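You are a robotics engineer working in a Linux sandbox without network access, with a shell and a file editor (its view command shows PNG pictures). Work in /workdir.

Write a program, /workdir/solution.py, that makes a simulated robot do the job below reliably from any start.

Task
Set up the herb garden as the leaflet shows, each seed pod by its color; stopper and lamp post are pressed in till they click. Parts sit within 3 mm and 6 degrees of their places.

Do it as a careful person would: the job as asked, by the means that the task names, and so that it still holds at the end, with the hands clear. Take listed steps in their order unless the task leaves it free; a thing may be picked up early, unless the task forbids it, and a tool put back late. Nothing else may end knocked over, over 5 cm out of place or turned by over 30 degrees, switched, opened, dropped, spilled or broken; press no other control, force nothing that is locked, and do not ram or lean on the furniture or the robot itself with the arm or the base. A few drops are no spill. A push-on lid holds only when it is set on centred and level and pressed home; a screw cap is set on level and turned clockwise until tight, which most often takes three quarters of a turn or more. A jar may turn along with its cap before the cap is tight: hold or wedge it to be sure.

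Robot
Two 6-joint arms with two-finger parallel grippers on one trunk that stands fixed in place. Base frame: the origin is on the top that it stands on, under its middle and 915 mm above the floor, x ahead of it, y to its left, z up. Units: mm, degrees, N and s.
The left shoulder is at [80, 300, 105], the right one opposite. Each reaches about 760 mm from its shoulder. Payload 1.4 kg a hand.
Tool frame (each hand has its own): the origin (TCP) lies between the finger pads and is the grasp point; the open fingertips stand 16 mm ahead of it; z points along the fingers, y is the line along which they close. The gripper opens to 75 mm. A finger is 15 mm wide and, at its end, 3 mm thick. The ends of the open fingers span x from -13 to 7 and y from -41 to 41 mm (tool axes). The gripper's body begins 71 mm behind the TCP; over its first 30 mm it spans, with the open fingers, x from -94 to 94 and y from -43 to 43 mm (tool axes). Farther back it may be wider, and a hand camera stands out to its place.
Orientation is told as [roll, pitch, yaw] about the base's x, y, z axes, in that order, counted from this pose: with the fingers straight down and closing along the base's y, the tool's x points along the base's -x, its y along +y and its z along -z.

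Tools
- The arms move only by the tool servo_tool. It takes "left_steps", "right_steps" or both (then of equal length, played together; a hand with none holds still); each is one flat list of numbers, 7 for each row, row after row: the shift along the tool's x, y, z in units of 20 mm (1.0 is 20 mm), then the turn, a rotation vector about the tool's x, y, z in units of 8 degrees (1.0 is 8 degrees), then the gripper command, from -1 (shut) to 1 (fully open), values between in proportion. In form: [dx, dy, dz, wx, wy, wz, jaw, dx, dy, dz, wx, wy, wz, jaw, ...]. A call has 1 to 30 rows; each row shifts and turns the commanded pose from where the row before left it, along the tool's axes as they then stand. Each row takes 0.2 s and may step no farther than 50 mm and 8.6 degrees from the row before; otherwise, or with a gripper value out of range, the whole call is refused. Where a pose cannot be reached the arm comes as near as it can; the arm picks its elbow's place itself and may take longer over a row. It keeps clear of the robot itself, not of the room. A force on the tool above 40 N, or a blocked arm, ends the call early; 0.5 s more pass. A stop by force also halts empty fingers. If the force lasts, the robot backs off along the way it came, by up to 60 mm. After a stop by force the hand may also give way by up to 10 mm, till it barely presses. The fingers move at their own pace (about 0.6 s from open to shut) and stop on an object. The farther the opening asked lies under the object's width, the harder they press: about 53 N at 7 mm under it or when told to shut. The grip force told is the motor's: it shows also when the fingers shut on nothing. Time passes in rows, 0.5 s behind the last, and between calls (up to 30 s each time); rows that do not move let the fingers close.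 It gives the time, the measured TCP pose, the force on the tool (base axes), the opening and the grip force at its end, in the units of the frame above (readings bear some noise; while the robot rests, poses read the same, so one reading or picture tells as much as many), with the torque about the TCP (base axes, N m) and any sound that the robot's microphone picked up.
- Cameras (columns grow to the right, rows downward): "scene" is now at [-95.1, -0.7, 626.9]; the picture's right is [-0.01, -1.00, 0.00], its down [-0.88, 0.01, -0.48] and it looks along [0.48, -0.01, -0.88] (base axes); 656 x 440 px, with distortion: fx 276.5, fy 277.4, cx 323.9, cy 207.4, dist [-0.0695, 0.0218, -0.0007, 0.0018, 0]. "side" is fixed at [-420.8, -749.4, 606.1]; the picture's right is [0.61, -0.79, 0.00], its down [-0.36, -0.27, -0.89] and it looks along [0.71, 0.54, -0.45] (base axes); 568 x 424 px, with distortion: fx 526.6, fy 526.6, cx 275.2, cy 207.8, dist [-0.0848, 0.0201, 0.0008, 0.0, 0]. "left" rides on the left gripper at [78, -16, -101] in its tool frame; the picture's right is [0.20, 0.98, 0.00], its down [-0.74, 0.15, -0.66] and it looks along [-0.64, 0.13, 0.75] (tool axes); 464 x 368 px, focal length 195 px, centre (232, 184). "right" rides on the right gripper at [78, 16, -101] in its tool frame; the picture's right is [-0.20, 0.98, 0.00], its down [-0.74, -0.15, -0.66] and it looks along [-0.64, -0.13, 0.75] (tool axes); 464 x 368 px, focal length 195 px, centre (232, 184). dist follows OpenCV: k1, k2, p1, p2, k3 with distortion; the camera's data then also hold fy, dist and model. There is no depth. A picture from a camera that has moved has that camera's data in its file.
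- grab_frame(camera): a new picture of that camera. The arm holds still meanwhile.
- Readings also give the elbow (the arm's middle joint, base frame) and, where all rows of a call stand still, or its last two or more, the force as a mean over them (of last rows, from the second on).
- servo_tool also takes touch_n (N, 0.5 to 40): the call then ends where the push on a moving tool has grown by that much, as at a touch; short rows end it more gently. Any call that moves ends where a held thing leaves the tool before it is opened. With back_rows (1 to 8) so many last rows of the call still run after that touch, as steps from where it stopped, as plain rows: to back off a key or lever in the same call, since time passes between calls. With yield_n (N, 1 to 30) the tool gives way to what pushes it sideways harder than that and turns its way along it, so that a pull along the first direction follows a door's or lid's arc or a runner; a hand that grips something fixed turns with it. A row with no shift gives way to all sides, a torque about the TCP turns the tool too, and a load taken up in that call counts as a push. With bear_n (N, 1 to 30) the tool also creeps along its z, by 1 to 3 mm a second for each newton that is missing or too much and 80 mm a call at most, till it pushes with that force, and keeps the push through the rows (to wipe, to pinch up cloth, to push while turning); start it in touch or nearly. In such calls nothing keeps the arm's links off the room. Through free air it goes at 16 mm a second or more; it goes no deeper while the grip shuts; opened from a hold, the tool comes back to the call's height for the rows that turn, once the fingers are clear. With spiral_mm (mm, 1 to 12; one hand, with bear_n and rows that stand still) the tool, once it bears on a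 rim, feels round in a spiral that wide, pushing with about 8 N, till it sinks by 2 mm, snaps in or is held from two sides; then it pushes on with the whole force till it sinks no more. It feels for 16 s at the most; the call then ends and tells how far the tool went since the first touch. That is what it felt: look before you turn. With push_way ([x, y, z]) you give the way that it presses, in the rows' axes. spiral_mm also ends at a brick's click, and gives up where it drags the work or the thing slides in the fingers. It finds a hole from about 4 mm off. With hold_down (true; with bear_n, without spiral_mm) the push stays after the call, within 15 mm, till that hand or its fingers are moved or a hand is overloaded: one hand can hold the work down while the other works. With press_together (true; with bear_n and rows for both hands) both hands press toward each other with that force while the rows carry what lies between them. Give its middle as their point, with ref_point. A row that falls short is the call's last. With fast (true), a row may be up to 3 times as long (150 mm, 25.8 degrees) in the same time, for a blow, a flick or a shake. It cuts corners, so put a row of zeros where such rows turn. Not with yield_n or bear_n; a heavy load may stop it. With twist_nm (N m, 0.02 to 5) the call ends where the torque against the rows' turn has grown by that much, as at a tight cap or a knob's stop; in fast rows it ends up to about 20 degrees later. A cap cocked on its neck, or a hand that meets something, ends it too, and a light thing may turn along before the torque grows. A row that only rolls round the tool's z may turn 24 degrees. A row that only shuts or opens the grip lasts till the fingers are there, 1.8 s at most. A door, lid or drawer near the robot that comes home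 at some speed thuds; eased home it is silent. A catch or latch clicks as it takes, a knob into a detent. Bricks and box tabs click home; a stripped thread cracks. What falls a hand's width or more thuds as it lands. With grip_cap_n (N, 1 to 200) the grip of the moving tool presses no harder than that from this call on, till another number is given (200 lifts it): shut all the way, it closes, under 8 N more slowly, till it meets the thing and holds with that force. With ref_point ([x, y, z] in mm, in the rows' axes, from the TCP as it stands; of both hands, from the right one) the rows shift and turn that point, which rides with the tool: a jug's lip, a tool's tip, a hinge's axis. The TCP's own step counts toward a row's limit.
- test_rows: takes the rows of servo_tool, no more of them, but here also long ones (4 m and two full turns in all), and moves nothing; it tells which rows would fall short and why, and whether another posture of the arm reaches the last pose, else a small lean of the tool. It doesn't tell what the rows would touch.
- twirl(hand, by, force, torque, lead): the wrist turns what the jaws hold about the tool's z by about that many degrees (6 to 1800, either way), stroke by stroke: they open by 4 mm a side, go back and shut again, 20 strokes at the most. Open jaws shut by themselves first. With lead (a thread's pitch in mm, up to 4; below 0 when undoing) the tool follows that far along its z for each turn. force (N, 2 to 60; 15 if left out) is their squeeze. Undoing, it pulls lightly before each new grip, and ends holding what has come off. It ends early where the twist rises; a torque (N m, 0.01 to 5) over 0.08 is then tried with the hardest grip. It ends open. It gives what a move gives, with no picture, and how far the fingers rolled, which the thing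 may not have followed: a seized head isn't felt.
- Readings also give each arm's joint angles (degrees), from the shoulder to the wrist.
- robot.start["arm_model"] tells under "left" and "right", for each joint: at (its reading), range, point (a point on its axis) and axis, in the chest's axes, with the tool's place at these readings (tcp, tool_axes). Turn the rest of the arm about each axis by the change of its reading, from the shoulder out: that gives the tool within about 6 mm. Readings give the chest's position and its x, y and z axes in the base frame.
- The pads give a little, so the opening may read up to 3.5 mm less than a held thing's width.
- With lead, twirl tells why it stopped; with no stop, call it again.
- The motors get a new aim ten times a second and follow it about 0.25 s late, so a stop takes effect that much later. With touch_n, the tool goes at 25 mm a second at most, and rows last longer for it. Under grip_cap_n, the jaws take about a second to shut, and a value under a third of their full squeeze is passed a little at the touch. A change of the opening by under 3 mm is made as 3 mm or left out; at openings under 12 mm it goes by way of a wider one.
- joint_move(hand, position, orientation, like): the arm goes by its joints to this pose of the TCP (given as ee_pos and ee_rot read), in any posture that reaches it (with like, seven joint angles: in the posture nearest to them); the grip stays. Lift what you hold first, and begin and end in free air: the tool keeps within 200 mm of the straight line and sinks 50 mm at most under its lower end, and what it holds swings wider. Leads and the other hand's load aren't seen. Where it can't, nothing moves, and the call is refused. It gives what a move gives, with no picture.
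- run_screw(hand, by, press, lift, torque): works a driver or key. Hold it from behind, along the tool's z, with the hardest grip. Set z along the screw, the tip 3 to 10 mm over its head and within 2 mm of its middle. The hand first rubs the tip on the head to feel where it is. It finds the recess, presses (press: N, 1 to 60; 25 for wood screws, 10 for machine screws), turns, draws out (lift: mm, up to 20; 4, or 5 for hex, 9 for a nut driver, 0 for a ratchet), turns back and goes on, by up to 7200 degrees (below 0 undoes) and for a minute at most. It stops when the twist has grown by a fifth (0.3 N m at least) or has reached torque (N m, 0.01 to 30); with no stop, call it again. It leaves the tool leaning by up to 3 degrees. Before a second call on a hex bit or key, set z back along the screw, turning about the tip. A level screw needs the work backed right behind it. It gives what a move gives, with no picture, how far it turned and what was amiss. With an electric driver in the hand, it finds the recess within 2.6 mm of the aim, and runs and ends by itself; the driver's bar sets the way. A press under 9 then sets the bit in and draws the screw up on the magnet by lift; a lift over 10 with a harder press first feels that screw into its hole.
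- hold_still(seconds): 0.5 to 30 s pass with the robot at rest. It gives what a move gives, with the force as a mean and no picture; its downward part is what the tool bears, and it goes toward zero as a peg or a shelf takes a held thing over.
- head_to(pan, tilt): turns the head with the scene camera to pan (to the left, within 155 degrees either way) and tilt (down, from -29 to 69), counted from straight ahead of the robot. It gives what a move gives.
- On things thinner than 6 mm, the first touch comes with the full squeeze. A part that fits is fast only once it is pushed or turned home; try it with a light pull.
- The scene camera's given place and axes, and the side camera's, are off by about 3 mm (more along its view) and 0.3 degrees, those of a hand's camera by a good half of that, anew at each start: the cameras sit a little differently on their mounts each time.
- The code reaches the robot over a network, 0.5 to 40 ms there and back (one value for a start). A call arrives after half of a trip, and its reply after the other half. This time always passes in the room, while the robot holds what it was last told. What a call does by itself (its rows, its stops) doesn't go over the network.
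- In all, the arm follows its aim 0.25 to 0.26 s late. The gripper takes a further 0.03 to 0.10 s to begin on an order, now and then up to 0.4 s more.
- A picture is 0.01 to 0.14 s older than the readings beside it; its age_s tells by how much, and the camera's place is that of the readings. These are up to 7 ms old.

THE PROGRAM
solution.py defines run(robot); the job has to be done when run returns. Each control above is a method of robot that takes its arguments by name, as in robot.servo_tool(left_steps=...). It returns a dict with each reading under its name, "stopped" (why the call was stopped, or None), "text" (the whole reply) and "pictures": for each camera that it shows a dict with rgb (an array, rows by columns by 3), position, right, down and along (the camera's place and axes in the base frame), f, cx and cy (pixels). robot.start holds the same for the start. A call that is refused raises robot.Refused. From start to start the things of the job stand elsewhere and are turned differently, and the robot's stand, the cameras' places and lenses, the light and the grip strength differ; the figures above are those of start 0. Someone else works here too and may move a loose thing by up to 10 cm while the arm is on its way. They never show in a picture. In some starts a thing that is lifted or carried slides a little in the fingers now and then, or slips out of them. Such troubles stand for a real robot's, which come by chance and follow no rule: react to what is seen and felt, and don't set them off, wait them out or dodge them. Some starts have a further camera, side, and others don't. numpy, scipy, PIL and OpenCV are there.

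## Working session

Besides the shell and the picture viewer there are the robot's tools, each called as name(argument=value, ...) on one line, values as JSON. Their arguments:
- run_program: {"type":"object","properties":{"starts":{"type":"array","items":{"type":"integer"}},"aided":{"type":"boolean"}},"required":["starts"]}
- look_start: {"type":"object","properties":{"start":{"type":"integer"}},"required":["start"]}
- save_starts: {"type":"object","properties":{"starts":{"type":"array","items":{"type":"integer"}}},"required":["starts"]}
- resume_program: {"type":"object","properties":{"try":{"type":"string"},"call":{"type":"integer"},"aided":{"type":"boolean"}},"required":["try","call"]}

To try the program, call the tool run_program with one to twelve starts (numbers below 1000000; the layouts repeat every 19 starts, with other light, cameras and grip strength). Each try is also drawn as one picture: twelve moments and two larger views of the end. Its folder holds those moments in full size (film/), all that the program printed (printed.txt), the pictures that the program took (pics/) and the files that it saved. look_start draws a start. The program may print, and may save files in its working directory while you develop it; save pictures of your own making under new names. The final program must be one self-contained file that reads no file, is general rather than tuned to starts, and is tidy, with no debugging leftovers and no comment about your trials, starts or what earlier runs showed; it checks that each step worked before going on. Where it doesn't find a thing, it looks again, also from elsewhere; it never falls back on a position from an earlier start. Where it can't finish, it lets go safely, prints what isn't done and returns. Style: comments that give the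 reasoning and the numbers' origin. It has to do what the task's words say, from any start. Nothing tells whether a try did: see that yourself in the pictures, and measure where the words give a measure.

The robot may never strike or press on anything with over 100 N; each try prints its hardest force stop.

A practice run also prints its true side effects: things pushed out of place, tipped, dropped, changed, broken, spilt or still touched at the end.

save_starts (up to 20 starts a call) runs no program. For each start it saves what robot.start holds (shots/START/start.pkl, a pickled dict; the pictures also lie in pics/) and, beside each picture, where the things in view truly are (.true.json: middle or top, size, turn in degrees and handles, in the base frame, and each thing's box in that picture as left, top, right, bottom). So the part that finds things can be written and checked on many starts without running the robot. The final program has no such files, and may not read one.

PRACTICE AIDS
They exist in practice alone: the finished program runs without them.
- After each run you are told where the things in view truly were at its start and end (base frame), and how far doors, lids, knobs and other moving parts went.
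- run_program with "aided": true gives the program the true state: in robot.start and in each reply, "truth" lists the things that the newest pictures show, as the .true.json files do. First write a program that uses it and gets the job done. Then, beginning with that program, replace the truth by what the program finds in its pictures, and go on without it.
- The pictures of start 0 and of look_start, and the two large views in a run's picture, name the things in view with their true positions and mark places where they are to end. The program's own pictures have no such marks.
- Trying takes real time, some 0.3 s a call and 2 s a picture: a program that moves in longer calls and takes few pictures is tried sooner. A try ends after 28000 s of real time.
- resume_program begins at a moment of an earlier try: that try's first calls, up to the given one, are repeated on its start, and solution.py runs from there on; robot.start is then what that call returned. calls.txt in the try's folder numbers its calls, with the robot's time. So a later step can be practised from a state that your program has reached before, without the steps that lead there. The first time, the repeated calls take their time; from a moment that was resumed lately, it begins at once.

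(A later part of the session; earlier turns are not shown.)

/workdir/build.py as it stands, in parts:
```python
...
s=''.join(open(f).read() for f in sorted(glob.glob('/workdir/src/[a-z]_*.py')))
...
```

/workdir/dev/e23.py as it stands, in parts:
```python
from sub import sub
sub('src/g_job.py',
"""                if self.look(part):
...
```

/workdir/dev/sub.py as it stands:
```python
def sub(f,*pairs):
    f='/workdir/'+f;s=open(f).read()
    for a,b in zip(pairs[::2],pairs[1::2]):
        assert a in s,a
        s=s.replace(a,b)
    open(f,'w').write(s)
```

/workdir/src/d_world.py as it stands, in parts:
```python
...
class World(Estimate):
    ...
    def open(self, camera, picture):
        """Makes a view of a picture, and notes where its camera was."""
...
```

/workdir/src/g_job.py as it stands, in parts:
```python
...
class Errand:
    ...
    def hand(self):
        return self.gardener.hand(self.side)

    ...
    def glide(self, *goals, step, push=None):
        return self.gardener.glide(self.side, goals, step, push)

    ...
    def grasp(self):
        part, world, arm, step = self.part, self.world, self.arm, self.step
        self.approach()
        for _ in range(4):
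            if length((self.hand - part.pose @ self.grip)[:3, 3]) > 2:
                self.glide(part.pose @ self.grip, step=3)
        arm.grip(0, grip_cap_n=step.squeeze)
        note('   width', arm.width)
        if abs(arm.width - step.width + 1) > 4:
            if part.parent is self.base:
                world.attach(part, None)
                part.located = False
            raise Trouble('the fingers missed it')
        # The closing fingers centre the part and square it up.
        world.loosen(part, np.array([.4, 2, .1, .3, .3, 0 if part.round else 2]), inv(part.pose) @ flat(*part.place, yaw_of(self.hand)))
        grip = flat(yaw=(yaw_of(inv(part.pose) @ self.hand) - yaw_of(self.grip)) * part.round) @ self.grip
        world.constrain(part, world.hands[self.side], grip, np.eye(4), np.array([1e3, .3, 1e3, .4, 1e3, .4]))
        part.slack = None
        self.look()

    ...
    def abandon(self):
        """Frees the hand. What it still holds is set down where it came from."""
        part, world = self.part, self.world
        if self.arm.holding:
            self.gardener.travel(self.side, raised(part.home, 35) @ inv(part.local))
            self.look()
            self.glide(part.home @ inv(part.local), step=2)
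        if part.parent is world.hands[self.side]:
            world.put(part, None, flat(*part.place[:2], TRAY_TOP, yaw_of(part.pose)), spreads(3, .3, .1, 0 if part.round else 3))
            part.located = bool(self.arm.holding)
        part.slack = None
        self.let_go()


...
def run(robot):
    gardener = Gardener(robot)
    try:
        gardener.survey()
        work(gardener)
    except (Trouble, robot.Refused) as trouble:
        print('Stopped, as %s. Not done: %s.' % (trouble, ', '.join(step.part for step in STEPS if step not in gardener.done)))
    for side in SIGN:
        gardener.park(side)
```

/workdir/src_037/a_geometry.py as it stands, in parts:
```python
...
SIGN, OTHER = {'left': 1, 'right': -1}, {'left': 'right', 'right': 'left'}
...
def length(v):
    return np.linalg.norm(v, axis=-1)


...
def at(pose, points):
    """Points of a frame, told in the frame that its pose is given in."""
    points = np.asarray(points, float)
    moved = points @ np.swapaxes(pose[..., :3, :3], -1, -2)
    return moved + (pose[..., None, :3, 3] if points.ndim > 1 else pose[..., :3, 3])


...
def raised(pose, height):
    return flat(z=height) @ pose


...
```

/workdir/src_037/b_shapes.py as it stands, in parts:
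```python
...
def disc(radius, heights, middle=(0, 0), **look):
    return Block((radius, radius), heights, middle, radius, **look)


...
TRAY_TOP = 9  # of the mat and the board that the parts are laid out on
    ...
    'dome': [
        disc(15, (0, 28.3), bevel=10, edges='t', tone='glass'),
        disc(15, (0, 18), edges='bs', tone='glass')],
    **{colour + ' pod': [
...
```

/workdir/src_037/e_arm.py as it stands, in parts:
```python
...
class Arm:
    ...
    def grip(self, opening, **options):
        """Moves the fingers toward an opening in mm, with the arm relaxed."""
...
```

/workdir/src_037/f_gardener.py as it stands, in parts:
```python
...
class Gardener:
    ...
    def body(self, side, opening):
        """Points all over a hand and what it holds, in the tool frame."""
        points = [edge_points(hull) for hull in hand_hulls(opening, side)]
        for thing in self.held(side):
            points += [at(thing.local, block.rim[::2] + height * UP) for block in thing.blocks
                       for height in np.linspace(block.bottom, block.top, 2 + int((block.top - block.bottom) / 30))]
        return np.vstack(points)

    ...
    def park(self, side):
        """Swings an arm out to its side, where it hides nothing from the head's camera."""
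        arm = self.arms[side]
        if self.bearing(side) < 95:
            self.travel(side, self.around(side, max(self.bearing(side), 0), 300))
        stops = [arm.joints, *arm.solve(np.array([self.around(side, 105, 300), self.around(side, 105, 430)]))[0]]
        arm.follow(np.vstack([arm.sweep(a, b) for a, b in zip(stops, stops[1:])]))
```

```bash
cd /workdir; cat src/d_world.py
```

```text
# ----------------------------------------------------------------- the world

def spreads(shift, height, tilt, yaw):
    return np.array([shift, shift, height, tilt, tilt, yaw], float)


SWAY = spreads(1.6, 1.6, .4, .4)  # the part of a hand's error that changes with the posture
SHOVE = spreads(8, 0, 0, 5)  # the tank slides at 2 or 3 N, so a part that meets it may push it so far


class Node:
    """A frame whose pose within its parent is estimated: a thing, a hand or a camera."""

    def __init__(self, name, slot, parent, local):
        self.name, self.slot, self.parent, self.local = name, slot, parent, local
        self.blocks = SHAPES.get(name, [])
        self.round = name.split()[-1] in ('pod', 'dome', 'stopper', 'dipstick')
        self.located = False
        self.home = None  # where it stood loose before it was lifted
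        self.slack = None  # spreads and axes of a shift that may have happened unseen
        self.basis = np.eye(6)  # turns the node's six unknowns into a step of its pose

    def shift(self, step):
        self.local = self.local @ nudge(step)

    @property
    def pose(self):
        return self.local if self.parent is None else self.parent.pose @ self.local

    @property
    def place(self):
        return self.pose[:3, 3]

    @property
    def lineage(self):
        return [self] + (self.parent.lineage if self.parent else [])

    @property
    def radius(self):
        return max(length(block.rim).max() for block in self.blocks)


class Joints(Node):
    """An arm's tool frame. Its six unknowns are the errors of the joints' readings."""

    def __init__(self, name, slot, parent, local):
        super().__init__(name, slot, parent, local)
        self.arm, self.errors, self.read = None, np.zeros(6), local

    def shift(self, step):
        self.errors = self.errors + step
        self.local, jacobian, _ = self.arm.forward(self.arm.joints + self.errors)
        self.basis = np.kron(np.eye(2), self.local[:3, :3].T) @ jacobian


class Estimate:
    """A Kalman filter over a tree of frames. Its state is a small step of each."""

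    def __init__(self):
        self.nodes, self.covariance = [], np.zeros((0, 0))

    def add(self, name, parent=None, local=np.eye(4), spread=np.zeros(6), kind=Node):
        count = len(self.covariance)
        self.nodes.append(kind(name, slice(count, count + 6), parent, local))
        self.covariance = np.pad(self.covariance, (0, 6))
        self.loosen(self.nodes[-1], spread)
        return self.nodes[-1]

    def loosen(self, node, spread, axes=np.eye(4)):
        """Admits that a node may have moved, along axes given in its own frame."""
        step = adjoint(axes) * spread
        self.covariance[node.slot, node.slot] += step @ step.T

    def fade(self, node, share):
        """Keeps only a share of what is known of a node's step from its parent."""
        node.local = nudge(share * six(node.local))
        self.covariance[node.slot] *= share
        self.covariance[:, node.slot] *= share

    def put(self, node, parent, local, spread):
        """Forgets a node's pose and begins anew."""
        self.fade(node, 0)
        node.parent, node.local, node.located = parent, local, True
        self.loosen(node, spread)

    def save(self):
        return self.covariance.copy(), [dict(vars(node)) for node in self.nodes]

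    def restore(self, saved):
        self.covariance = saved[0].copy()
        for node, state in zip(self.nodes, saved[1]):
            vars(node).update(state)

    def relative(self, node, other):
        """How the state moves a node against another, in the node's own axes."""
        rows, back = np.zeros((6, len(self.covariance))), inv(node.pose)
        for sign, chain in ((1, node.lineage), (-1, other.lineage if other else [])):
            for link in chain:
                rows[:, link.slot] += sign * adjoint(back @ link.pose) @ link.basis
        return rows

    def doubt(self, node, other):
        """The standard deviations of a node's pose against another."""
        rows = self.relative(node, other)
        return np.sqrt(np.diag(rows @ self.covariance @ rows.T).clip(0))

    def attach(self, node, parent):
        """From now on a node rides with another."""
        change = np.eye(len(self.covariance))
        change[node.slot] = self.relative(node, parent)
        self.covariance = change @ self.covariance @ change.T
        node.parent, node.local = parent, inv(parent.pose) @ node.pose if parent else node.pose

    def update(self, rows, noise, information, evidence):
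        """Takes in evidence on rows @ state + noise, given in information form."""
        prior = rows @ self.covariance @ rows.T + noise
        gain = self.covariance @ rows.T @ inv(np.eye(len(rows)) + information @ prior)
        step = gain @ evidence
        self.covariance -= gain @ information @ rows @ self.covariance
        self.covariance = (self.covariance + self.covariance.T) / 2
        for node in self.nodes:
            node.shift(step[node.slot])

    def constrain(self, node, other, mark, other_mark, spread):
        """Takes in that a frame marked on a node meets one marked on another, along its own axes."""
        information = np.diag(1 / np.square(spread))
        offset = six(inv(node.pose @ mark) @ other.pose @ other_mark)
        self.update(adjoint(inv(mark)) @ self.relative(node, other), np.zeros((6, 6)), information, information @ offset)


class World(Estimate):
    """Where the things, hands and cameras are, as far as the pictures have shown."""

    def __init__(self, start, arms):
        super().__init__()
        self.arms, self.random = arms, np.random.default_rng(0)
        self.told, self.cameras, self.hands, self.counter = {}, {}, {}, {}
        self.told['scene'] = self.add('told')
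        # The cameras' errors are the ones that the robot's description gives.
        self.cameras['scene'] = self.add('camera', self.told['scene'], spread=spreads(2.5, 4, .3, .3))
        self.mounts = {}
        for side, arm in arms.items():
            self.hands[side] = self.add('hand', self.add_joints(arm), spread=SWAY)
            self.mounts[side] = inv(arm.read) @ View(start['pictures'][side]).told
            self.cameras[side] = self.add('camera', self.hands[side], self.mounts[side], spreads(1.4, 2.2, .2, .2))
        self.things = [self.add(name) for name in [*SHAPES, *['dome'] * 4]]

    def add_joints(self, arm):
        """Adds an arm with its lasting errors, whose kinds and sizes were fitted to many pictures.

        It stands tipped back and sags at the shoulder. Each joint reads off by a constant,
        and a shift of the whole arm makes up for that where the TCP is straight ahead.
        """
        foot = frame(arm.pivots[0])
        stand = self.add('stand', None, foot @ frame(turn=(0, -1, 0)) @ inv(foot))
        joints = self.told[arm.side] = self.add('joints', stand, arm.pose, kind=Joints)
        joints.arm = arm
        joints.shift(np.array([0, .85, .15, 0, 0, 0]))
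        ahead = hand_pose((400, arm.pivots[0, 1], 110), 0, 0)
        errors = np.zeros((len(self.covariance), 6))
        errors[joints.slot] = np.diag([.6, .3, .4, 2.8, 2, 3.2])
        errors[stand.slot][:3] = -arm.forward(arm.solve(ahead)[0])[1][:3] @ errors[joints.slot]
        self.covariance += errors @ errors.T
        self.loosen(stand, spreads(2.5, 2, .35, .1), frame(ahead[:3, 3]))
        return joints

    def __getitem__(self, name):
        return next(thing for thing in self.things if thing.name == name)

    @property
    def known(self):
        return [thing for thing in self.things if thing.located]

    def riders(self, thing):
        """A thing and all that has been put into it."""
        return [other for other in self.known if thing in other.lineage]

    def follow_arms(self):
        """Takes over the arms' readings. A hand's error drifts as the arm travels."""
        for side, arm in self.arms.items():
            way = six(inv(self.told[side].read) @ arm.pose)
            self.told[side].read = arm.pose
            self.told[side].shift(0)
            share = np.exp(-(length(way[:3]) + 4 * length(way[3:])) / 400)
            self.fade(self.hands[side], share)
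            self.loosen(self.hands[side], SWAY * np.sqrt(1 - share ** 2))

    def joints_for(self, side, poses):
        """The joint angles to be read when a hand truly has these poses, and the misses."""
        arm, told = self.arms[side], self.told[side]
        true, miss = arm.solve(inv(told.parent.pose) @ poses @ inv(self.hands[side].local), spare=-3)
        read, further = arm.solve(arm.forward(true - told.errors)[0])
        return read, miss + further

    def hand_at(self, side, joints):
        """Where a hand truly is at these joint angles."""
        told = self.told[side]
        return told.parent.pose @ self.arms[side].forward(joints + told.errors)[0] @ self.hands[side].local

    def open(self, camera, picture):
        """Makes a view of a picture, and notes where its camera was."""
        view = View(picture)
        view.camera, view.name = self.cameras[camera], camera
        if camera == 'scene':
            self.told[camera].local = view.told
            self.loosen(view.camera, spreads(.2, .2, .03, .03))
        else:
            self.arms[camera].settle(view.told @ inv(self.mounts[camera]))
        self.follow_arms()
        bare = np.mgrid[0:450:15, -600:600:15, :1].reshape(3, -1).T.astype(float)
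        for thing in self.known:
            bare = bare[thing.blocks[0].distance(at(inv(thing.pose), bare)) > 15]
        bare = at(inv(view.camera.pose), bare)
        bare = bare[in_sight(view, self.screens(view), bare)]
        if len(bare) > 60 or camera not in self.counter:
            self.counter[camera] = np.median(view.image[view.lookup(view.pixels(bare))], 0)
        view.counter = self.counter[camera]
        return view

    def robot_hulls(self, side, joints=None):
        """Corners of the convex pieces of an arm, as it stands or at these joint angles."""
        arm = self.arms[side]
        joints = arm.joints if joints is None else joints
        hand, pivots = self.hand_at(side, joints), arm.forward(joints)[2]
        ball = unit(np.array([way for way in itertools.product((-1., 0, 1), repeat=3) if any(way)]))
        links = [np.vstack([pivots[a] + radius * ball, pivots[b] + radius * ball])
                 for a, b, radius in ((0, 2, 55), (2, 3, 45), (3, 5, 45))]
        return [at(hand, hull) for hull in hand_hulls(arm.width, side)] + links

    def screens(self, view, apart=None):
        """What may hide things in a view, as planes in the camera's frame."""
        eye, found = view.camera.pose, []
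        for side in self.arms:
            for hull in self.robot_hulls(side):
                planes = ConvexHull(at(inv(eye), hull)).equations * (1, 1, 1, -1)
                planes[:, 3] += 2  # the hull's own edge must not be taken for a thing's
                if (planes[:, 3] < 0).any():  # else the camera is inside it
                    found.append((planes, 0))
        for thing in self.known:
            pose = inv(eye) @ thing.pose
            for block in thing.blocks:
                if block.solid and thing is not apart:
                    normals = block.planes[:, :3] @ pose[:3, :3].T
                    found.append((np.c_[normals, block.planes[:, 3] + normals @ pose[:3, 3]], 1.5 + 2 * block.bevel))
        return found

    def outline(self, view, thing):
        return Outline(view, thing.blocks, inv(view.camera.pose) @ thing.pose, self.screens(view, thing))

    def observe(self, view):
        """Fits all things in a view: first the well known ones together, then the others singly."""
        tank = self['tank']
        loose = [thing for thing in self.known if thing.slack or self.doubt(thing, tank)[:2].max() > 3]
        settled = [thing for thing in self.known if thing not in loose]
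        slacks = [(self.hands[view.name], 3 * SWAY, np.eye(4))] if view.name in self.hands else []
        self.weigh(view, settled, slacks + [(tank, SHOVE, np.eye(4))] * (tank in settled))
        for thing in sorted(loose, key=lambda thing: -thing.radius):
            self.weigh(view, [thing], [(thing, *thing.slack)] if thing.slack else [])

    def weigh(self, view, things, slacks):
        """Fits things, and lets a node be farther off than thought if they then fit clearly better."""
        before = self.save()
        self.align(view, things)
        for node, spread, axes in slacks:
            score, fits, best = view.score(*things), dict(view.fits), self.save()
            if node in fits or not node.blocks:
                self.restore(before)
                self.loosen(node, spread, axes)
                if self.align(view, things) and view.score(*things) > score + .06:
                    note('      weigh', node.name, '%.2f -> %.2f' % (score, view.score(*things)))
                    continue
                self.restore(best)
                view.fits = fits

    def align(self, view, things, again=True):
        """Fits the outlines of things to a view's edges, learns from it and tells whether they fit."""
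        outlines = {thing: self.outline(view, thing) for thing in things}
        outlines = {thing: line for thing, line in outlines.items() if line.weights.sum() > max(5, line.whole / 10)}
        if not outlines:
            return False
        poses = [inv(view.camera.pose) @ thing.pose for thing in outlines]
        lines = list(outlines.values())
        # Each thing has seven unknowns: a step of its pose, and how far its edges seem
        # to lie outside it, as blur and glare make them do. A fit is never perfect, so
        # each view adds an error of its own, of about a tenth of a pixel.
        rows = np.vstack([np.pad(self.relative(thing, view.camera), ((0, 1), (0, 0))) for thing in outlines])
        noise = np.diag(np.concatenate([[*[.08 + .1 * pose[2, 3] / view.focal[0]] * 3, .1, .1, .1, .25]
                                        for pose in poses]) ** 2)
        prior = rows @ self.covariance @ rows.T + noise
        steps = self.guess(view, lines, prior)
        moved = max(length(line.motion @ step[:6]).mean() for line, step in zip(lines, steps))
        for width in (1.8, 1.2, .8):
            information, evidence = np.zeros_like(prior), np.zeros_like(steps)
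            matches = []
            for line, pose, step in zip(lines, poses, steps):
                line.place(pose @ nudge(step[:6]))
                slope = np.c_[(line.normals[:, None] @ line.motion)[:, 0], np.ones(len(line.points))]
                places, strengths = view.crossings(line, round(2 * width) + 1)
                matches.append((slope, places + (slope[:, :6] @ step[:6])[:, None], strengths))
            for _ in range(4):
                for i, (line, (slope, places, strengths)) in enumerate(zip(lines, matches)):
                    misses = places - (slope @ steps[i])[:, None]
                    pull = strengths / (1 + (misses / width) ** 2) ** 2
                    best = np.arange(len(pull)), pull.argmax(1)
                    weights = line.weights * pull[best]
                    # An edge is placed to 0.3 pixels, but a long one no better than 40 points.
                    weights *= min(1, 40 / max(weights.sum(), 1)) / .3 ** 2
                    information[7 * i:7 * i + 7, 7 * i:7 * i + 7] = slope.T @ (weights[:, None] * slope)
                    evidence[i] = slope.T @ (weights * places[best])
                steps = (prior @ np.linalg.solve(np.eye(len(prior)) + information @ prior, evidence.ravel())).reshape(-1, 7)
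        fits = {thing: (np.average(view.edginess(line, line.pixels, 1), weights=line.weights), line.weights.sum())
                for thing, line in outlines.items()}
        view.fits.update(fits)
        if not view.confirms(*things):
            return False  # any few that seem to fit do so by chance
        trusted = np.repeat([score > FAINT for score, _ in fits.values()], 7)
        covariance = self.covariance.copy()
        self.update(rows, noise, information * trusted, evidence.ravel() * trusted)
        if again and moved > 3:
            # What hides what has changed with so long a step: fit once more from here.
            self.covariance = covariance
            return self.align(view, things, again=False)
        return True

    def guess(self, view, lines, prior):
        """The steps that put outlines roughly on their edges, found by trying many."""
        sizes, ways = np.linalg.eigh(prior)
        root = ways * np.sqrt(sizes.clip(0))
        stride = 1 + sum(len(line.points) for line in lines) // 400
        motions = [line.motion @ root[7 * i:7 * i + 6] for i, line in enumerate(lines)]
        # Only the few ways that shift pixels noticeably need to be tried.
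        flow = np.concatenate(motions).reshape(-1, len(root))
        shifts, ways = np.linalg.eigh(flow.T @ flow / len(flow) * 2)
        ways = ways[:, shifts > .4 ** 2][:, -6:]
        if not ways.size:
            return np.zeros((len(lines), 7))
        reach = np.sqrt(shifts[-ways.shape[1]:])
        tries = self.random.normal(size=(int(np.clip(150 * np.prod(reach.clip(1)), 150, 2500)), len(reach))) * 1.3
        tries[0] = 0
        for blur in (3, 2, 1, 1):
            if blur == 1 or reach[-1] > blur:
                score = -(tries ** 2).sum(1) / 2
                total = sum(line.weights.sum() for line in lines)
                for line, motion in zip(lines, motions):
                    pixels = line.pixels + np.moveaxis(motion @ ways @ tries.T, -1, 0)
                    score += view.likeness(line, pixels, blur) @ line.weights * min(1, 30 / total)
                best = tries[np.argsort(-score)[:8]]
                jitter = self.random.normal(size=(30, *best.shape)) * np.minimum(.6 * blur / reach, .5)
                tries = np.vstack([best, *(best + jitter)])
        return (root @ ways @ best[0]).reshape(-1, 7)

    def rate(self, view, thing, poses):
        """For each of some poses of a thing: how clearly its edges show in a view, summed, and over how many points."""
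        back, screens = inv(view.camera.pose), self.screens(view, thing)
        lines = [Outline(view, thing.blocks, back @ pose, screens) for pose in poses]
        return np.array([(view.edginess(line, line.pixels, 1) @ line.weights, line.weights.sum()) for line in lines])

    def support(self, places):
        """The height at which a loose thing stands at each of these places."""
        heights = np.zeros(len(places))
        for name, height in (('mat', TRAY_TOP), ('board', TRAY_TOP)):
            tray = self[name]
            if tray.located:
                heights[tray.blocks[0].distance(at(inv(tray.pose), np.c_[places[:, :2], 3 + 0 * heights])) < 0] = height
        return heights

    def search(self, view, thing, centre, reach):
        """The likeliest upright pose of a thing within reach of a place, and its score."""
        back = inv(view.camera.pose)
        blocks = thing.blocks + [block.moved(at(inv(thing.pose), rider.place))
                                 for rider in self.riders(thing) if rider is not thing for block in rider.blocks]
        yaw, swing = (yaw_of(thing.pose), 40) if thing.located else (0, 90)
        scale = length(at(back, centre)) / view.focal[0]  # mm a pixel
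        coarse = int(np.clip(thing.radius / scale / 10, 1, 5))
        step = 1.6 * coarse * scale
        turn = 0 if thing.round else min(np.degrees(step / thing.radius), 12)
        grid = np.arange(-reach, reach, step)
        tries = np.array(list(itertools.product(grid, grid, np.arange(-swing, swing, turn) if turn else [0])))
        tries = tries[length(tries[:, :2]) < reach] + (*centre[:2], yaw)
        jitter = np.array([step, step, turn]) / 2
        others = [other for other in self.known if thing not in other.lineage and other.name not in BESIDE
                  and other.parent not in self.hands.values()]
        for blur in (coarse, (coarse + 1) // 2, 1, 1):
            feet = np.c_[tries[:, :2], self.support(tries) * (thing.name not in ('mat', 'board'))]
            keep = (feet[:, 0] > 100) & (feet[:, 0] < BACK + 20) & view.shows(at(back, feet))
            for other in others:
                keep &= other.blocks[0].distance(at(inv(other.pose), feet) * (1, 1, 0) + (0, 0, other.blocks[0].top)) > 6
            tries, feet = tries[keep], feet[keep]
            if not len(tries):
                return None, 0
            # An outline changes slowly with the pose, so tries that lie near share one.
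            scores = np.zeros(len(tries))
            _, groups = np.unique(np.round(tries / (.25 * scale * view.focal[0], .25 * scale * view.focal[0], 20)), axis=0, return_inverse=True)
            for group in range(groups.max() + 1):
                chosen = np.flatnonzero(groups == group)
                middle = back @ flat(*feet[chosen].mean(0), tries[chosen, 2].mean())
                line = Outline(view, blocks, middle)
                line.keep(slice(None, None, 1 + len(line.points) // (60 if blur > 1 else 150)))
                line.place(middle)
                spin = np.exp(1j * np.radians(tries[chosen, 2:])) * (line.points[:, 0] + 1j * line.points[:, 1])
                points = at(back, np.stack(np.broadcast_arrays(spin.real, spin.imag, line.points[:, 2]), -1) + feet[chosen, None])
                scores[chosen] = view.likeness(line, view.pixels(points), blur) * view.shows(points) @ line.weights / line.weights.sum()
            order = np.argsort(-scores)[:25]
            found = flat(*feet[order[0]], tries[order[0], 2]), scores[order[0]]
            tries = np.vstack([tries[order], *(tries[order] + self.random.normal(size=(25, len(order), 3)) * jitter)])
            jitter = jitter / 2
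        return found


FAINT, CLEAR = .25, .35
BESIDE = ('mat', 'board')
```

```bash
cd /workdir; cat src/e_arm.py src/f_gardener.py; cat dev/hook.py
```

```text
# ---------------------------------------------------------------------- arms

class Trouble(Exception):
    """Something did not work out."""


class Arm:
    """One arm's kinematics and motions, in terms of the angles that it reads.

    Each joint is a spring that drags its link against dry friction, so a link stays
    put while its command is within a band round it. The figures were measured by
    pressing on the counter and by watching small steps with the hand's camera.
    """

    JOINTS = [0, 1, 3, 4, 5, 6]  # the third of the seven told joints does not exist
    STIFFNESS = np.radians([80, 80, 80, 10, 10, 10])  # N m a degree
    BACKLASH = np.array([.15, 0, 0, 0, .1, .1])  # gravity takes it out of the three others

    def __init__(self, robot, side):
        self.robot, self.side = robot, side
        model = robot.start['arm_model'][side]
        chest = from_axes(robot.start['chest position'], robot.start['chest axes'])
        self.zero = np.array(model['at'])[self.JOINTS]
        self.limits = np.array(model['range'])[self.JOINTS].T
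        self.limits[0, 2] = 33  # with a straighter elbow the wrist no longer follows its command
        self.axes = unit(np.array(model['axis'])[self.JOINTS]) @ chest[:3, :3].T
        self.pivots = at(chest, np.array(model['point'])[self.JOINTS])
        self.tool = chest @ from_axes(model['tcp'], model['tool_axes'])
        self.twists = np.zeros((6, 4, 4))
        for twist, axis, pivot in zip(self.twists, self.axes, self.pivots):
            twist[:3] = np.c_[skew(axis), np.cross(pivot, axis)]
        self.joints, self.clicked, self.partner = self.zero, False, None
        self.holding = 0  # the width of what the fingers hold
        self.take(robot.start)
        self.aim = self.read  # the commanded pose, which the rows step on from
        self.astray = False  # after a stop, it is only surely known once synced in free air
        self.jaw, self.push = 1., np.zeros(6)
        # The friction bands' middles and half widths are kept up to date as it moves.
        self.middle, self.band = np.zeros(6), np.array([.35, 1, .8, .7, .65, .55])

    def take(self, reply):
        """Notes the readings of a reply."""
        turn = Rotation.from_euler('xyz', reply[self.side + '_ee_rot'], degrees=True)
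        self.settle(frame(reply[self.side + '_ee_pos'], turn.as_rotvec(degrees=True)) @ HAND_DOWN)
        self.width = reply[self.side + '_width']
        self.clicked |= 'snap' in reply['text'] or 'click' in reply['text']
        self.force = np.array(reply.get(self.side + '_mean force', reply[self.side + '_contact_force']))

    def settle(self, read):
        """Notes the read pose. The motors' angles follow from it finer than they are told."""
        motors = self.solve(read, spare=None)[0]
        self.joints = np.clip(self.joints, motors - self.BACKLASH, motors + self.BACKLASH)
        self.read, self.pose = read, self.forward(self.joints)[0]

    def forward(self, joints):
        """Tool poses, Jacobians and pivots for one set or a stack of joint angles."""
        angle = np.radians(joints - self.zero)[..., None, None]
        turns = np.eye(4) + np.sin(angle) * self.twists + (1 - np.cos(angle)) * (self.twists @ self.twists)
        links = np.stack(list(itertools.accumulate(np.moveaxis(turns, -3, 0), np.matmul)), -3)
        pose = links[..., 5, :, :] @ self.tool
        axes = (links[..., :3, :3] @ self.axes[..., None])[..., 0]
        pivots = (links[..., :3, :3] @ self.pivots[..., None])[..., 0] + links[..., :3, 3]
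        shifts = np.radians(np.cross(axes, pose[..., None, :3, 3] - pivots))
        return pose, np.swapaxes(np.concatenate([shifts, axes], -1), -1, -2), pivots

    def solve(self, poses, spare=2.5):
        """Joint angles for one pose or a stack, and by how much they miss (mm + degrees).

        Each joint keeps spare degrees from its limit, where the place is kept and the
        orientation gives way. Without spare, the posture next to the present one is meant.
        """
        goals = poses.reshape(-1, 4, 4)
        joints = np.tile(self.joints, (len(goals), 1))
        if spare is not None:
            # Start from the elbow-up posture that is turned toward the goal.
            wrists = at(goals, at(inv(self.tool), self.pivots[5])) - self.pivots[0]
            bearing = np.degrees(np.arctan2(wrists[:, 1], wrists[:, 0]))
            heading = np.degrees(np.arctan2(-goals[:, 0, 1], goals[:, 1, 1]))
            joints[:] = [0, 15, 70, 55, 90, 0]
            joints[:, 0] = bearing * self.axes[0, 2]
            joints[:, 5] = np.clip(wrap(bearing - heading), -100, 100) * (self.axes[5] @ self.tool[:3, 2])
        low, high = (-360, 360) if spare is None else self.limits + [[spare], [-spare]]
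        weight = np.array([1, 1, 1, .5, .5, .5])
        for _ in range(40):
            pose, jacobian, _ = self.forward(joints)
            error = six(goals @ inv(pose))
            error[:, :3] = goals[:, :3, 3] - pose[:, :3, 3]
            step = np.zeros_like(joints)
            for _ in range(2):
                free = ~((joints <= low) & (step < 0) | (joints >= high) & (step > 0))
                rows = jacobian * weight[:, None] * free[:, None]
                normal = rows.swapaxes(1, 2) @ rows + 1e-3 * np.eye(6)
                step = np.linalg.solve(normal, rows.swapaxes(1, 2) @ (error * weight)[..., None])[..., 0]
            joints = np.clip(joints + step * 15 / np.maximum(abs(step).max(1), 15)[:, None], low, high)
            if abs(step).max() < .003:
                break
        miss = length(error[:, :3]) + length(error[:, 3:])
        return joints.reshape(poses.shape[:-2] + (6,)), miss.reshape(poses.shape[:-2])

    def sweep(self, start, end):
        """Joint angles from one posture to another, easing in and out."""
        way = self.forward(np.linspace(start, end, 9))[0]
        steps = six(inv(way[:-1]) @ way[1:])
        count = int(max(length(steps[:, :3]).sum() / 25, length(steps[:, 3:]).sum() / 4.5)) + 2
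        share = (1 - np.cos(np.linspace(0, np.pi, count + 1)[1:, None])) / 2
        return start + share * (end - start)

    def follow(self, path, push=None):
        """Moves through joint angles, leading each joint by its friction.

        A joint that is not to move is commanded to the middle of its band, where the
        command's jitter cannot shift it. With push, the springs are wound up as well.
        """
        way, anchor, idle, orders = np.zeros(6), self.joints, np.full(6, np.inf), []
        # The shoulder's friction grows with its load; its band is kept for a reach of 350 mm.
        loads = np.ones((len(path), 6))
        loads[:, 1] = length(self.forward(path)[0][:, :2, 3] - self.pivots[0, :2]).clip(200) / 350
        for joints, load in zip(path, loads):
            moved = abs(joints - anchor) > .1
            way, anchor = np.where(moved, np.sign(joints - anchor), way), np.where(moved, joints, anchor)
            idle = np.where(moved, 0, idle + 1)
            orders.append(joints + self.middle + way * self.band * load)
        if push is not None:
            orders = orders + np.linspace(self.push, push + np.zeros(6), len(path) + 1)[1:]
        self.push = np.zeros(6) + (0 if push is None else push)
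        self.joints = path[-1] - way  # so that the links end trailing their motors
        arrived = self.command(self.forward(np.array(orders))[0])
        if push is None and arrived and abs(path[-1] - self.joints).max() < 3:
            short = np.clip(path[-1] - self.joints, -.6, .6) * (idle < 4)
            self.middle = np.clip(self.middle + .25 * short, -2, 2)
            self.band = np.clip(self.band + .3 * way * short, .2, 2)
        return arrived

    def wind_up(self, point, force):
        """How far the commands must lead the joints for a force at a point of the tool."""
        pose, jacobian, _ = self.forward(self.joints)
        wrench = np.r_[np.degrees(force), np.cross(pose[:3, :3] @ point, force)] / 1000
        return jacobian.T @ wrench / self.STIFFNESS

    def command(self, poses, **options):
        """Sends the commanded pose through these poses. Returns whether nothing stopped it."""
        rows, aim = [], self.aim
        for pose in [*poses, poses[-1], poses[-1]]:  # two still rows let the arm come to rest
            # A row may step 50 mm and 8.6 degrees at most.
            way = six(inv(aim) @ pose)
            for left in range(int(max(length(way[:3]) / 48, length(way[3:]) / 8.3)) + 1, 0, -1):
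                step = np.round(six(inv(aim) @ pose) / left, 6)
                aim = aim @ nudge(step)
                rows.append([*step[:3] / 20, *step[3:] / 8, self.jaw])
        for first in range(0, len(rows), 30):
            steps = np.ravel(rows[first:first + 30]).tolist()
            reply = self.robot.servo_tool(**{self.side + '_steps': steps}, **options)
            self.take(reply)
            self.aim, stopped = aim, reply['stopped'] or 'out of reach' in reply['text']
            if stopped:  # a stop resets the commands of both arms
                self.partner.sync()
                self.sync()
                self.astray = True
                break
        if self.holding and self.width < self.holding - 5:
            self.holding = 0
            raise Trouble('it slipped out of the fingers')
        return not stopped

    def sync(self):
        """Sets the commanded pose to the read one, where it is not known."""
        self.aim, self.astray, self.middle, self.push = self.read, False, np.zeros(6), np.zeros(6)
        turn = Rotation.from_matrix((self.aim @ HAND_DOWN)[:3, :3]).as_euler('xyz', degrees=True)
        try:
            self.take(self.robot.joint_move(hand=self.side, position=self.aim[:3, 3].tolist(), orientation=turn.tolist()))
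        except self.robot.Refused as refusal:
            print('The', self.side, 'arm goes on from where it is:', refusal)

    def grip(self, opening, **options):
        """Moves the fingers toward an opening in mm, with the arm relaxed."""
        relaxed = self.forward(self.joints + self.middle)[0]
        self.push = np.zeros(6)
        self.command([relaxed])
        self.set_jaw(opening)
        self.holding = 0
        self.command([relaxed], **options)

    def set_jaw(self, opening):
        """The opening that the fingers take up during the next motion."""
        self.jaw = float(np.clip(opening / 37.5 - 1, -1, 1))


# ------------------------------------------------------- seeing and moving


def edge_points(corners, spacing=9):
    """Points along the edges of a convex hull."""
    pairs = {tuple(sorted(pair)) for face in ConvexHull(corners).simplices for pair in itertools.combinations(face, 2)}
    return np.vstack([np.linspace(corners[a], corners[b], int(length(corners[a] - corners[b]) / spacing) + 2)
                      for a, b in sorted(pairs)])


class Gardener:
    """The robot's eyes and hands, in terms of where things truly are."""

    def __init__(self, robot):
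        self.robot = robot
        self.arms = {side: Arm(robot, side) for side in SIGN}
        for side, arm in self.arms.items():
            arm.partner = self.arms[OTHER[side]]
        self.world = World(robot.start, self.arms)
        self.done = set()  # the steps

    def look(self, camera):
        """Takes a picture and learns from it."""
        view = self.world.open(camera, self.robot.grab_frame(camera=camera)['pictures'][camera])
        self.world.observe(view)
        return view

    def face(self, point):
        """Turns the head toward a point."""
        way = point - self.world.cameras['scene'].place * UP
        self.robot.head_to(pan=float(np.clip(np.degrees(np.arctan2(way[1], way[0] + 150)), -60, 60)), tilt=52)

    def spot(self, view, thing, centre, reach):
        """Searches a view for a thing that stands loose. Returns whether it is found."""
        world, before = self.world, self.world.save()
        pose, score = world.search(view, thing, np.array(centre, float), reach)
        note('   spot', thing.name, '%.2f' % score, six(pose) if pose is not None else None)
        if score > CLEAR:
            if thing.round:  # its turn does not show, but it is laid out square to its tray
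                pose = flat(*pose[:3, 3], yaw_of(world['board' if pose[1, 3] < 0 else 'mat'].pose))
            world.put(thing, None, pose, spreads(4, .3, .1, 0 if thing.round else 4))
            if world.align(view, world.riders(thing)):
                return True
        world.restore(before)
        return False

    def survey(self):
        """Finds what can be seen from above, with the arms out of the way."""
        world = self.world
        for side, arm in self.arms.items():
            arm.sync()
            self.park(side)
        for side, tray in (('left', world['mat']), ('right', world['board'])):
            for pan in (24, 36, 12, 48):
                self.robot.head_to(pan=pan * SIGN[side], tilt=52)
                view = self.look('scene')
                if not world['tank'].located:
                    self.spot(view, world['tank'], (300, 0, 0), 300)
                if self.spot(view, tray, (300, 380 * SIGN[side], 0), 300):
                    break
            else:
                raise Trouble('the %s cannot be found' % tray.name)
            names = [step.part for step in STEPS if step.side == side]
            for thing in sorted(world.things, key=lambda thing: -thing.radius):
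                if thing.name in STANDS and thing.name in names:
                    world.put(thing, tray, flat(*STANDS[thing.name], TRAY_TOP), spreads(.5, .3, .5, 0 if thing.round else 1))
                elif thing.name in names:
                    self.spot(view, thing, tray.place, 220)
        if not world['tank'].located:
            next(self.sightings('left', world['tank'], np.array([300., 0, 0])))

    def sightings(self, side, thing, near):
        """Looks for a thing from one place after another, pausing whenever it seems found."""
        tank = thing.name == 'tank'
        for camera, reach in self.lookouts(side, near, tank):
            thing.located = thing.located and tank  # the arms go on avoiding the tank's old place
            view = self.look(camera)
            if self.spot(view, thing, near, 150 if thing.located else reach):
                for twin in self.world.things:
                    if twin.name == thing.name and not twin.located:
                        self.spot(view, twin, near, reach)
                yield
        raise Trouble('the %s cannot be found' % thing.name)

    def lookouts(self, side, near, large):
        """Brings one camera after another to bear on a place. Gives each, and how far round to search."""
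        self.face(near)
        yield 'scene' if large else side, 130
        for arm in SIGN if large else [side]:
            self.park(arm)
        yield 'scene', 250
        side = OTHER[side] if self.held(side) else side
        for shift in ((0, 0, 0), (0, 90, 0), (0, -90, 0), (-90, 0, 0), (90, 0, 0)):
            self.watch(side, near * (1, 1, 0) + shift, 250, 60)
            yield side, 250

    def hand(self, side):
        self.world.follow_arms()
        return self.world.hands[side].pose

    def held(self, side):
        return [thing for thing in self.world.known if thing.parent is self.world.hands[side]]

    def body(self, side, opening):
        """Points all over a hand and what it holds, in the tool frame."""
        points = [edge_points(hull) for hull in hand_hulls(opening, side)]
        for thing in self.held(side):
            points += [at(thing.local, block.rim[::2] + height * UP) for block in thing.blocks
                       for height in np.linspace(block.bottom, block.top, 2 + int((block.top - block.bottom) / 30))]
        return np.vstack(points)

    def clearance(self, poses, points, apart=(), hulls=()):
        """How far points that ride on each of these poses stay from things and convex hulls."""
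        points = at(poses, points)
        room = points[..., 2].min(-1) - TRAY_TOP
        for thing in self.world.known:
            if thing not in apart and thing.parent not in self.world.hands.values():
                local = at(inv(thing.pose), points)
                for block in thing.blocks:
                    if block.solid:
                        room = np.minimum(room, block.distance(local).min(-1))
        for hull in hulls:
            planes = ConvexHull(hull).equations
            room = np.minimum(room, (points @ planes[:, :3].T + planes[:, 3]).max(-1).min(-1) - 15)
        return room

    def line(self, side, start, end, step):
        """Joint angles that take a hand along a straight line, without its start."""
        way = six(inv(start) @ end)
        count = int(max(length(way[:3]) / step, length(way[3:]) / min(step, 4))) + 1
        return self.world.joints_for(side, np.array([start @ nudge(way * (i + 1) / count) for i in range(count)]))[0]

    def glide(self, side, goals, step, push=None):
        """Moves a hand straight through some poses, by so many mm a row. Returns whether nothing stopped it."""
        poses = [self.hand(side), *goals]
        arrived = self.arms[side].follow(np.vstack([self.line(side, a, b, step) for a, b in zip(poses, poses[1:])]), push)
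        note('   glide', six(inv(goals[-1]) @ self.hand(side)), self.arms[side].force)
        return arrived

    def travel(self, side, goal):
        """Takes a hand up, across and down to a pose, as low as is safe."""
        arm, start = self.arms[side], self.hand(side)
        points, hulls, plans = self.body(side, arm.width)[::2], self.world.robot_hulls(OTHER[side]), []
        for height in (0, 120, 150, 180, 220, 260, 300, 340, 380):
            up = self.line(side, start, raised(start, max(height - start[2, 3], 0)), 15)
            above = raised(goal, max(height - goal[2, 3], 0))
            across = arm.sweep(up[-1], self.world.joints_for(side, above)[0])
            poses = self.world.hand_at(side, across)
            # It stays over the tank's height everywhere, since someone may have moved the tank.
            room = min(self.clearance(poses, points, hulls=hulls).min(), at(poses, points)[..., 2].min() - TANK_TOP)
            plans.append((min(room, 18), -height, np.vstack([up, across, self.line(side, above, goal, 12)])))
            if room > 18:
                break
        room, height, path = max(plans, key=lambda plan: plan[:2])
        arrived = arm.follow(path)
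        note('   travel', side, goal[:3, 3], 'room %.0f at %.0f' % (room, -height), six(inv(goal) @ self.hand(side)))
        if arm.astray:
            arm.sync()
        if not arrived:
            raise Trouble('the arm was stopped on its way')

    def strain(self, side, poses):
        """A cost for poses that an arm reaches badly: out of reach, near a joint's limit or near its own foot."""
        arm = self.arms[side]
        joints, miss = self.world.joints_for(side, poses)
        spare = np.minimum(*(abs(joints - limit) for limit in arm.limits)).min(-1)
        # By test_rows, the robot keeps the hand's camera 80 mm from the column under the shoulder.
        read, _, pivots = arm.forward(joints)
        camera = at(read, self.world.mounts[side][:3, 3]) - pivots[..., 1, :]
        crowding = (88 - np.hypot(length(camera[..., :2]), camera[..., 2].clip(0))).clip(0)
        return miss * 5 + (8 - spare).clip(0) + (joints[..., 5] / 50) ** 2 + crowding ** 2 / 4

    def watch(self, side, point, distance, dip, hulls=()):
        """Brings a hand to where its camera sees a point from about this far, looking down by dip."""
        draw = functools.partial(self.world.random.uniform, size=400)
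        out = point - self.arms[side].pivots[0]
        headings = np.degrees(np.arctan2(out[1], out[0])) + draw(-15, 50) * -SIGN[side]
        # The fingers hide what lies over 25 degrees from the tool's z, except to their sides.
        aside = draw(-.5, .5)
        sights = unit(np.c_[-draw(.1, .45) - 2 * (abs(aside) - .3).clip(0) * draw(0, 2), aside, 1 + 0 * aside])
        ranges = distance * draw(1, 2)
        targets = self.world.mounts[side][:3, 3] + sights * ranges[:, None]
        poses = np.array([hand_pose(point, heading, lean) @ frame(-target)
                          for heading, lean, target in zip(headings, draw(10, 55), targets)])
        points = self.body(side, self.arms[side].width)[::3]
        room = self.clearance(poses, points, hulls=[*hulls, *self.world.robot_hulls(OTHER[side])])
        costs = self.strain(side, poses) + (30 - room).clip(0) + (at(poses, points)[..., 0].max(1) - BACK).clip(0) + ranges / 20
        costs += abs(np.degrees(np.arcsin((at(poses, self.world.mounts[side][:3, 3]) - point)[:, 2] / ranges)) - dip) / 3
        note('   watch cost %.1f room %.0f range %.0f' % (costs.min(), room[costs.argmin()], ranges[costs.argmin()]))
        self.travel(side, poses[costs.argmin()])

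    def around(self, side, bearing, radius):
        """A pose high over everything, at a bearing outward from an arm's shoulder."""
        turn = flat(*self.arms[side].pivots[0, :2], yaw=bearing * SIGN[side])
        return turn @ hand_pose((radius, 0, 300), 0, 40)

    def bearing(self, side):
        out = self.hand(side)[:3, 3] - self.arms[side].pivots[0]
        return np.degrees(np.arctan2(out[1], out[0])) * SIGN[side]

    def make_room(self, side):
        """Takes the other hand away from the tank, and brings this one forward if it is parked."""
        other = OTHER[side]
        rest = self.around(other, 0, 230)
        if self.bearing(other) < 60 and length((self.hand(other) - rest)[:3, 3]) > 40:
            self.travel(other, rest)
        if self.bearing(side) > 90:
            self.travel(side, self.around(side, 60, 260))

    def park(self, side):
        """Swings an arm out to its side, where it hides nothing from the head's camera."""
        arm = self.arms[side]
        if self.bearing(side) < 95:
            self.travel(side, self.around(side, max(self.bearing(side), 0), 300))
        stops = [arm.joints, *arm.solve(np.array([self.around(side, 105, 300), self.around(side, 105, 430)]))[0]]
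        arm.follow(np.vstack([arm.sweep(a, b) for a, b in zip(stops, stops[1:])]))


# ---- development hook (not part of the final program)
import io as _io, zlib as _zl, pickle as _pickle, time as _time, os as _os, traceback as _tb
np.set_printoptions(precision=1, suppress=True, linewidth=170)
_out = None
def note(*a):
    print(*a, file=_out, flush=True)
class _Pk(_pickle.Pickler):
    def persistent_id(s, o):
        if o is REC: return 'robot'
        if isinstance(o, type) and o.__name__ in globals() and globals()[o.__name__] is o and o.__module__ == Gardener.__module__: return 'c:' + o.__name__
        if isinstance(o, Node) and 0: return None
        if isinstance(o, Step): return 'p:%d' % STEPS.index(o)
        if type(o) is list and len(o) and type(o[0]) is Block: return 's:' + next(k for k, v in SHAPES.items() if v is o)
    def reducer_override(s, o):
        if type(o).__module__ == Gardener.__module__ and type(o).__name__ in ('Gardener', 'Arm', 'World', 'Node', 'Joints', 'Thing'):
            return object.__new__, (type(o),), o.__dict__
        return NotImplemented
class _Un(_pickle.Unpickler):
    def persistent_load(s, p): return REC if p == 'robot' else globals()[p[2:]] if p[0] == 'c' else STEPS[int(p[2:])] if p[0] == 'p' else SHAPES[p[2:]]
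def checkpoint(g, tag=None):
    n = BASE + REC.n
    try:
        with open('state_%d.pkl' % n, 'wb') as f: _Pk(f).dump(g)
    except Exception as e: note('no checkpoint', e)
    note('## call', n, 't %.0f' % (_time.time() - T0))
    if STOP is not None and len(g.done) >= STOP: raise SystemExit
class _Rec:
    def __init__(s, robot):
        s.r = robot; s.start = robot.start; s.Refused = robot.Refused; s.n = 0; s.truth = None
    def __getattr__(s, name):
        def call(**k):
            s.n += 1
            r = getattr(s.r, name)(**k); s.last = r
            if name == 'grab_frame': s.truth = r.get('truth'); s.tn = s.n
            extra = [l for l in r['text'].split('\n') if not l.startswith(('t:', 'left_', 'right_', 'chest', 'head pan', 'left joints', 'right joints')) and l]
            if extra and name != 'grab_frame': note('      text:', ' | '.join(extra)[:400])
            return r
        return call
_look = Gardener.look
def _seen(g, camera, *a, **k):
    n = BASE + REC.n + 1; _os.makedirs('lk', exist_ok=True)
    b = _io.BytesIO(); _Pk(b).dump(g)
    v = _look(g, camera, *a, **k)
    p = dict(REC.last['pictures'][camera]); p['rgb'] = cv2.imencode('.jpg', p['rgb'], [cv2.IMWRITE_JPEG_QUALITY, 96, cv2.IMWRITE_JPEG_SAMPLING_FACTOR, cv2.IMWRITE_JPEG_SAMPLING_FACTOR_444])[1]
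    px = np.vstack([np.zeros((0, 2))] + [g.world.outline(v, t).pixels for t in g.world.known]).astype(np.float32)
    with open('lk/%d.pkl' % n, 'wb') as f: _pickle.dump((_zl.compress(b.getvalue(), 3), camera, p, REC.truth, px), f)
    REC.view = v
    note('   look %d %s' % (n, camera), ' '.join('%s %.2f' % (t.name.split()[0], s) for t, (s, w) in v.fits.items() if s < .25 and w > 25 or t.parent in g.world.hands.values()), '| all %.2f' % (sum(s * w for s, w in v.fits.values()) / max(1, sum(w for s, w in v.fits.values()))))
    return v
Gardener.look = _seen
_run = run
def run(robot):
    global _out, REC, T0, BASE
    _out = open('out.txt', 'w'); REC = _Rec(robot); T0 = _time.time(); c = _time.process_time(); BASE = 0
    try:
        if RESUME and robot.start['t'] > 1:
            BASE = int(RESUME.split('_')[-1][:-4]); g = _Un(open(RESUME, 'rb')).load()
            globals().get('FIX', id)(g)
            work(g)
        else: _run(REC)
    except SystemExit: pass
    except Exception: note(_tb.format_exc()); print(_tb.format_exc()[-400:])
    finally: print('calls', REC.n, 'real %.0f cpu %.0f' % (_time.time() - T0, _time.process_time() - c))

def _show(e, tag):
    extra = ''
    if REC.truth and REC.n == REC.tn:
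        t = [x for x in REC.truth if e.part.name.split()[-1] in x['name']]
        t = min(t, key=lambda x: length(np.array(x['centre']) - e.part.place), default=None)
        if t: extra = 'TRUE %s z%d t%d y%d' % (t['centre'][:2], t['foot_top_z'][0], t['tilt'], t['yaw'] + 90)
    if tag in ('released', 'UNSEEN'): extra += ' sc%.2f' % REC.view.score(e.part)
    note('  ', tag, e.offset, e.arm.force, extra)
Errand.show = _show
```

```bash
cd /workdir; rm -rf src_040; cp -r src src_040; PYTHONPATH=/workdir/dev:$PYTHONPATH python - <<'E'
from sub import sub
sub('src/g_job.py',
"""        if abs(arm.width - step.width + 1) > 4:
""","""        if not -5 < arm.width - step.width < 1.8:  # pads and rubber give; a part that reads wider sits askew
""",
"""            part.located = bool(self.arm.holding)
""","""            part.located = length((part.place - part.home[:3, 3])[:2]) < 15  # else it has fallen on the way
""",
"""    for side in SIGN:
        gardener.park(side)
""","""    for side in SIGN:
        gardener.retire(side)
""")
sub('src/b_shapes.py',
"""        disc(15, (0, 28.3), bevel=10, edges='t', tone='glass'),
        disc(15, (0, 18), edges='bs', tone='glass')],""",
"""        disc(14.95, (0, 28.1), bevel=10, edges='t', tone='glass'),
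        disc(14.95, (0, 18), edges='bs', tone='glass')],""")
open('src/f_gardener.py','a').write('''
    def retire(self, side):
        """Takes a hand clear of everything. What it still holds is first lowered till it touches, and let go."""
        arm = self.arms[side]
        try:
            if arm.holding:
                for _ in range(40):
                    lowest = at(self.hand(side), self.body(side, arm.width))[:, 2].min()
                    goal = raised(self.hand(side), -10)
                    if lowest < TRAY_TOP or not self.glide(side, [goal], 2, 0) or self.hand(side)[2, 3] > goal[2, 3] + 5:
                        break
                arm.grip(75)
                self.glide(side, [raised(self.hand(side), 60)], 4)
            self.park(side)
        except (Trouble, self.robot.Refused) as trouble:
            print('The %s hand stays where it is, as %s.' % (side, trouble))
''')
E
tail -c 1200 src/f_gardener.py; python build.py; cat dev/sum.py
```

```text
where it hides nothing from the head's camera."""
        arm = self.arms[side]
        if self.bearing(side) < 95:
            self.travel(side, self.around(side, max(self.bearing(side), 0), 300))
        stops = [arm.joints, *arm.solve(np.array([self.around(side, 105, 300), self.around(side, 105, 430)]))[0]]
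        arm.follow(np.vstack([arm.sweep(a, b) for a, b in zip(stops, stops[1:])]))

    def retire(self, side):
        """Takes a hand clear of everything. What it still holds is first lowered till it touches, and let go."""
        arm = self.arms[side]
        try:
            if arm.holding:
                for _ in range(40):
                    lowest = at(self.hand(side), self.body(side, arm.width))[:, 2].min()
                    goal = raised(self.hand(side), -10)
                    if lowest < TRAY_TOP or not self.glide(side, [goal], 2, 0) or self.hand(side)[2, 3] > goal[2, 3] + 5:
                        break
                arm.grip(75)
                self.glide(side, [raised(self.hand(side), 60)], 4)
            self.park(side)
        except (Trouble, self.robot.Refused) as trouble:
            print('The %s hand stays where it is, as %s.' % (side, trouble))
1854 lines
import sys,glob,re
# one line a start: events that are not routine
for d in sorted(glob.glob('/workdir/runs/%s*'%sys.argv[1]),key=lambda d:(d[:17],int(d.split('start')[1]))):
    part='';ev=[];tries=0;last=''
    for l in open(d+'/out.txt'):
        w=l.split()
        if not w: continue
        if w[0]=='==':
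            if tries>1: ev.append('%s x%d'%(part,tries))
            part=w[1] if w[1]!='dome' else 'dome-'+w[2];tries=0
        elif w[0]=='seen': tries+=1
        elif w[0]=='!!': ev.append('%s!%s'%(part,' '.join(w[2:])[:28]))
        elif w[0]=='UNSEEN': ev.append(part+' UNSEEN')
        elif w[0]=='rocked': ev.append(part+' rock')
        elif w[0]=='spot' and part: ev.append('%s spot-%s'%(part,w[1]))
        elif w[0]=='text:' and 'snap' not in l and not re.match(r' *text: stops so far[^|]*$',l): ev.append(part+' "'+' '.join(w[1:])[:60]+'"')
        elif w[0]=='Traceback': ev.append('CRASH')
        elif w[0]=='weigh' and float(w[-3])<.05: ev.append('%s w-%s'%(part,w[1]))
        elif w[0]=='released': last=' '.join(w)
    if tries>1: ev.append('%s x%d'%(part,tries))
    out=[]
    for e in ev:
        if out and out[-1][0]==e: out[-1][1]+=1
        else: out.append([e,1])
    print(d.split('/')[-1],'last:',part,'|','; '.join(e+('*%d'%n if n>1 else '') for e,n in out)[:700])
```

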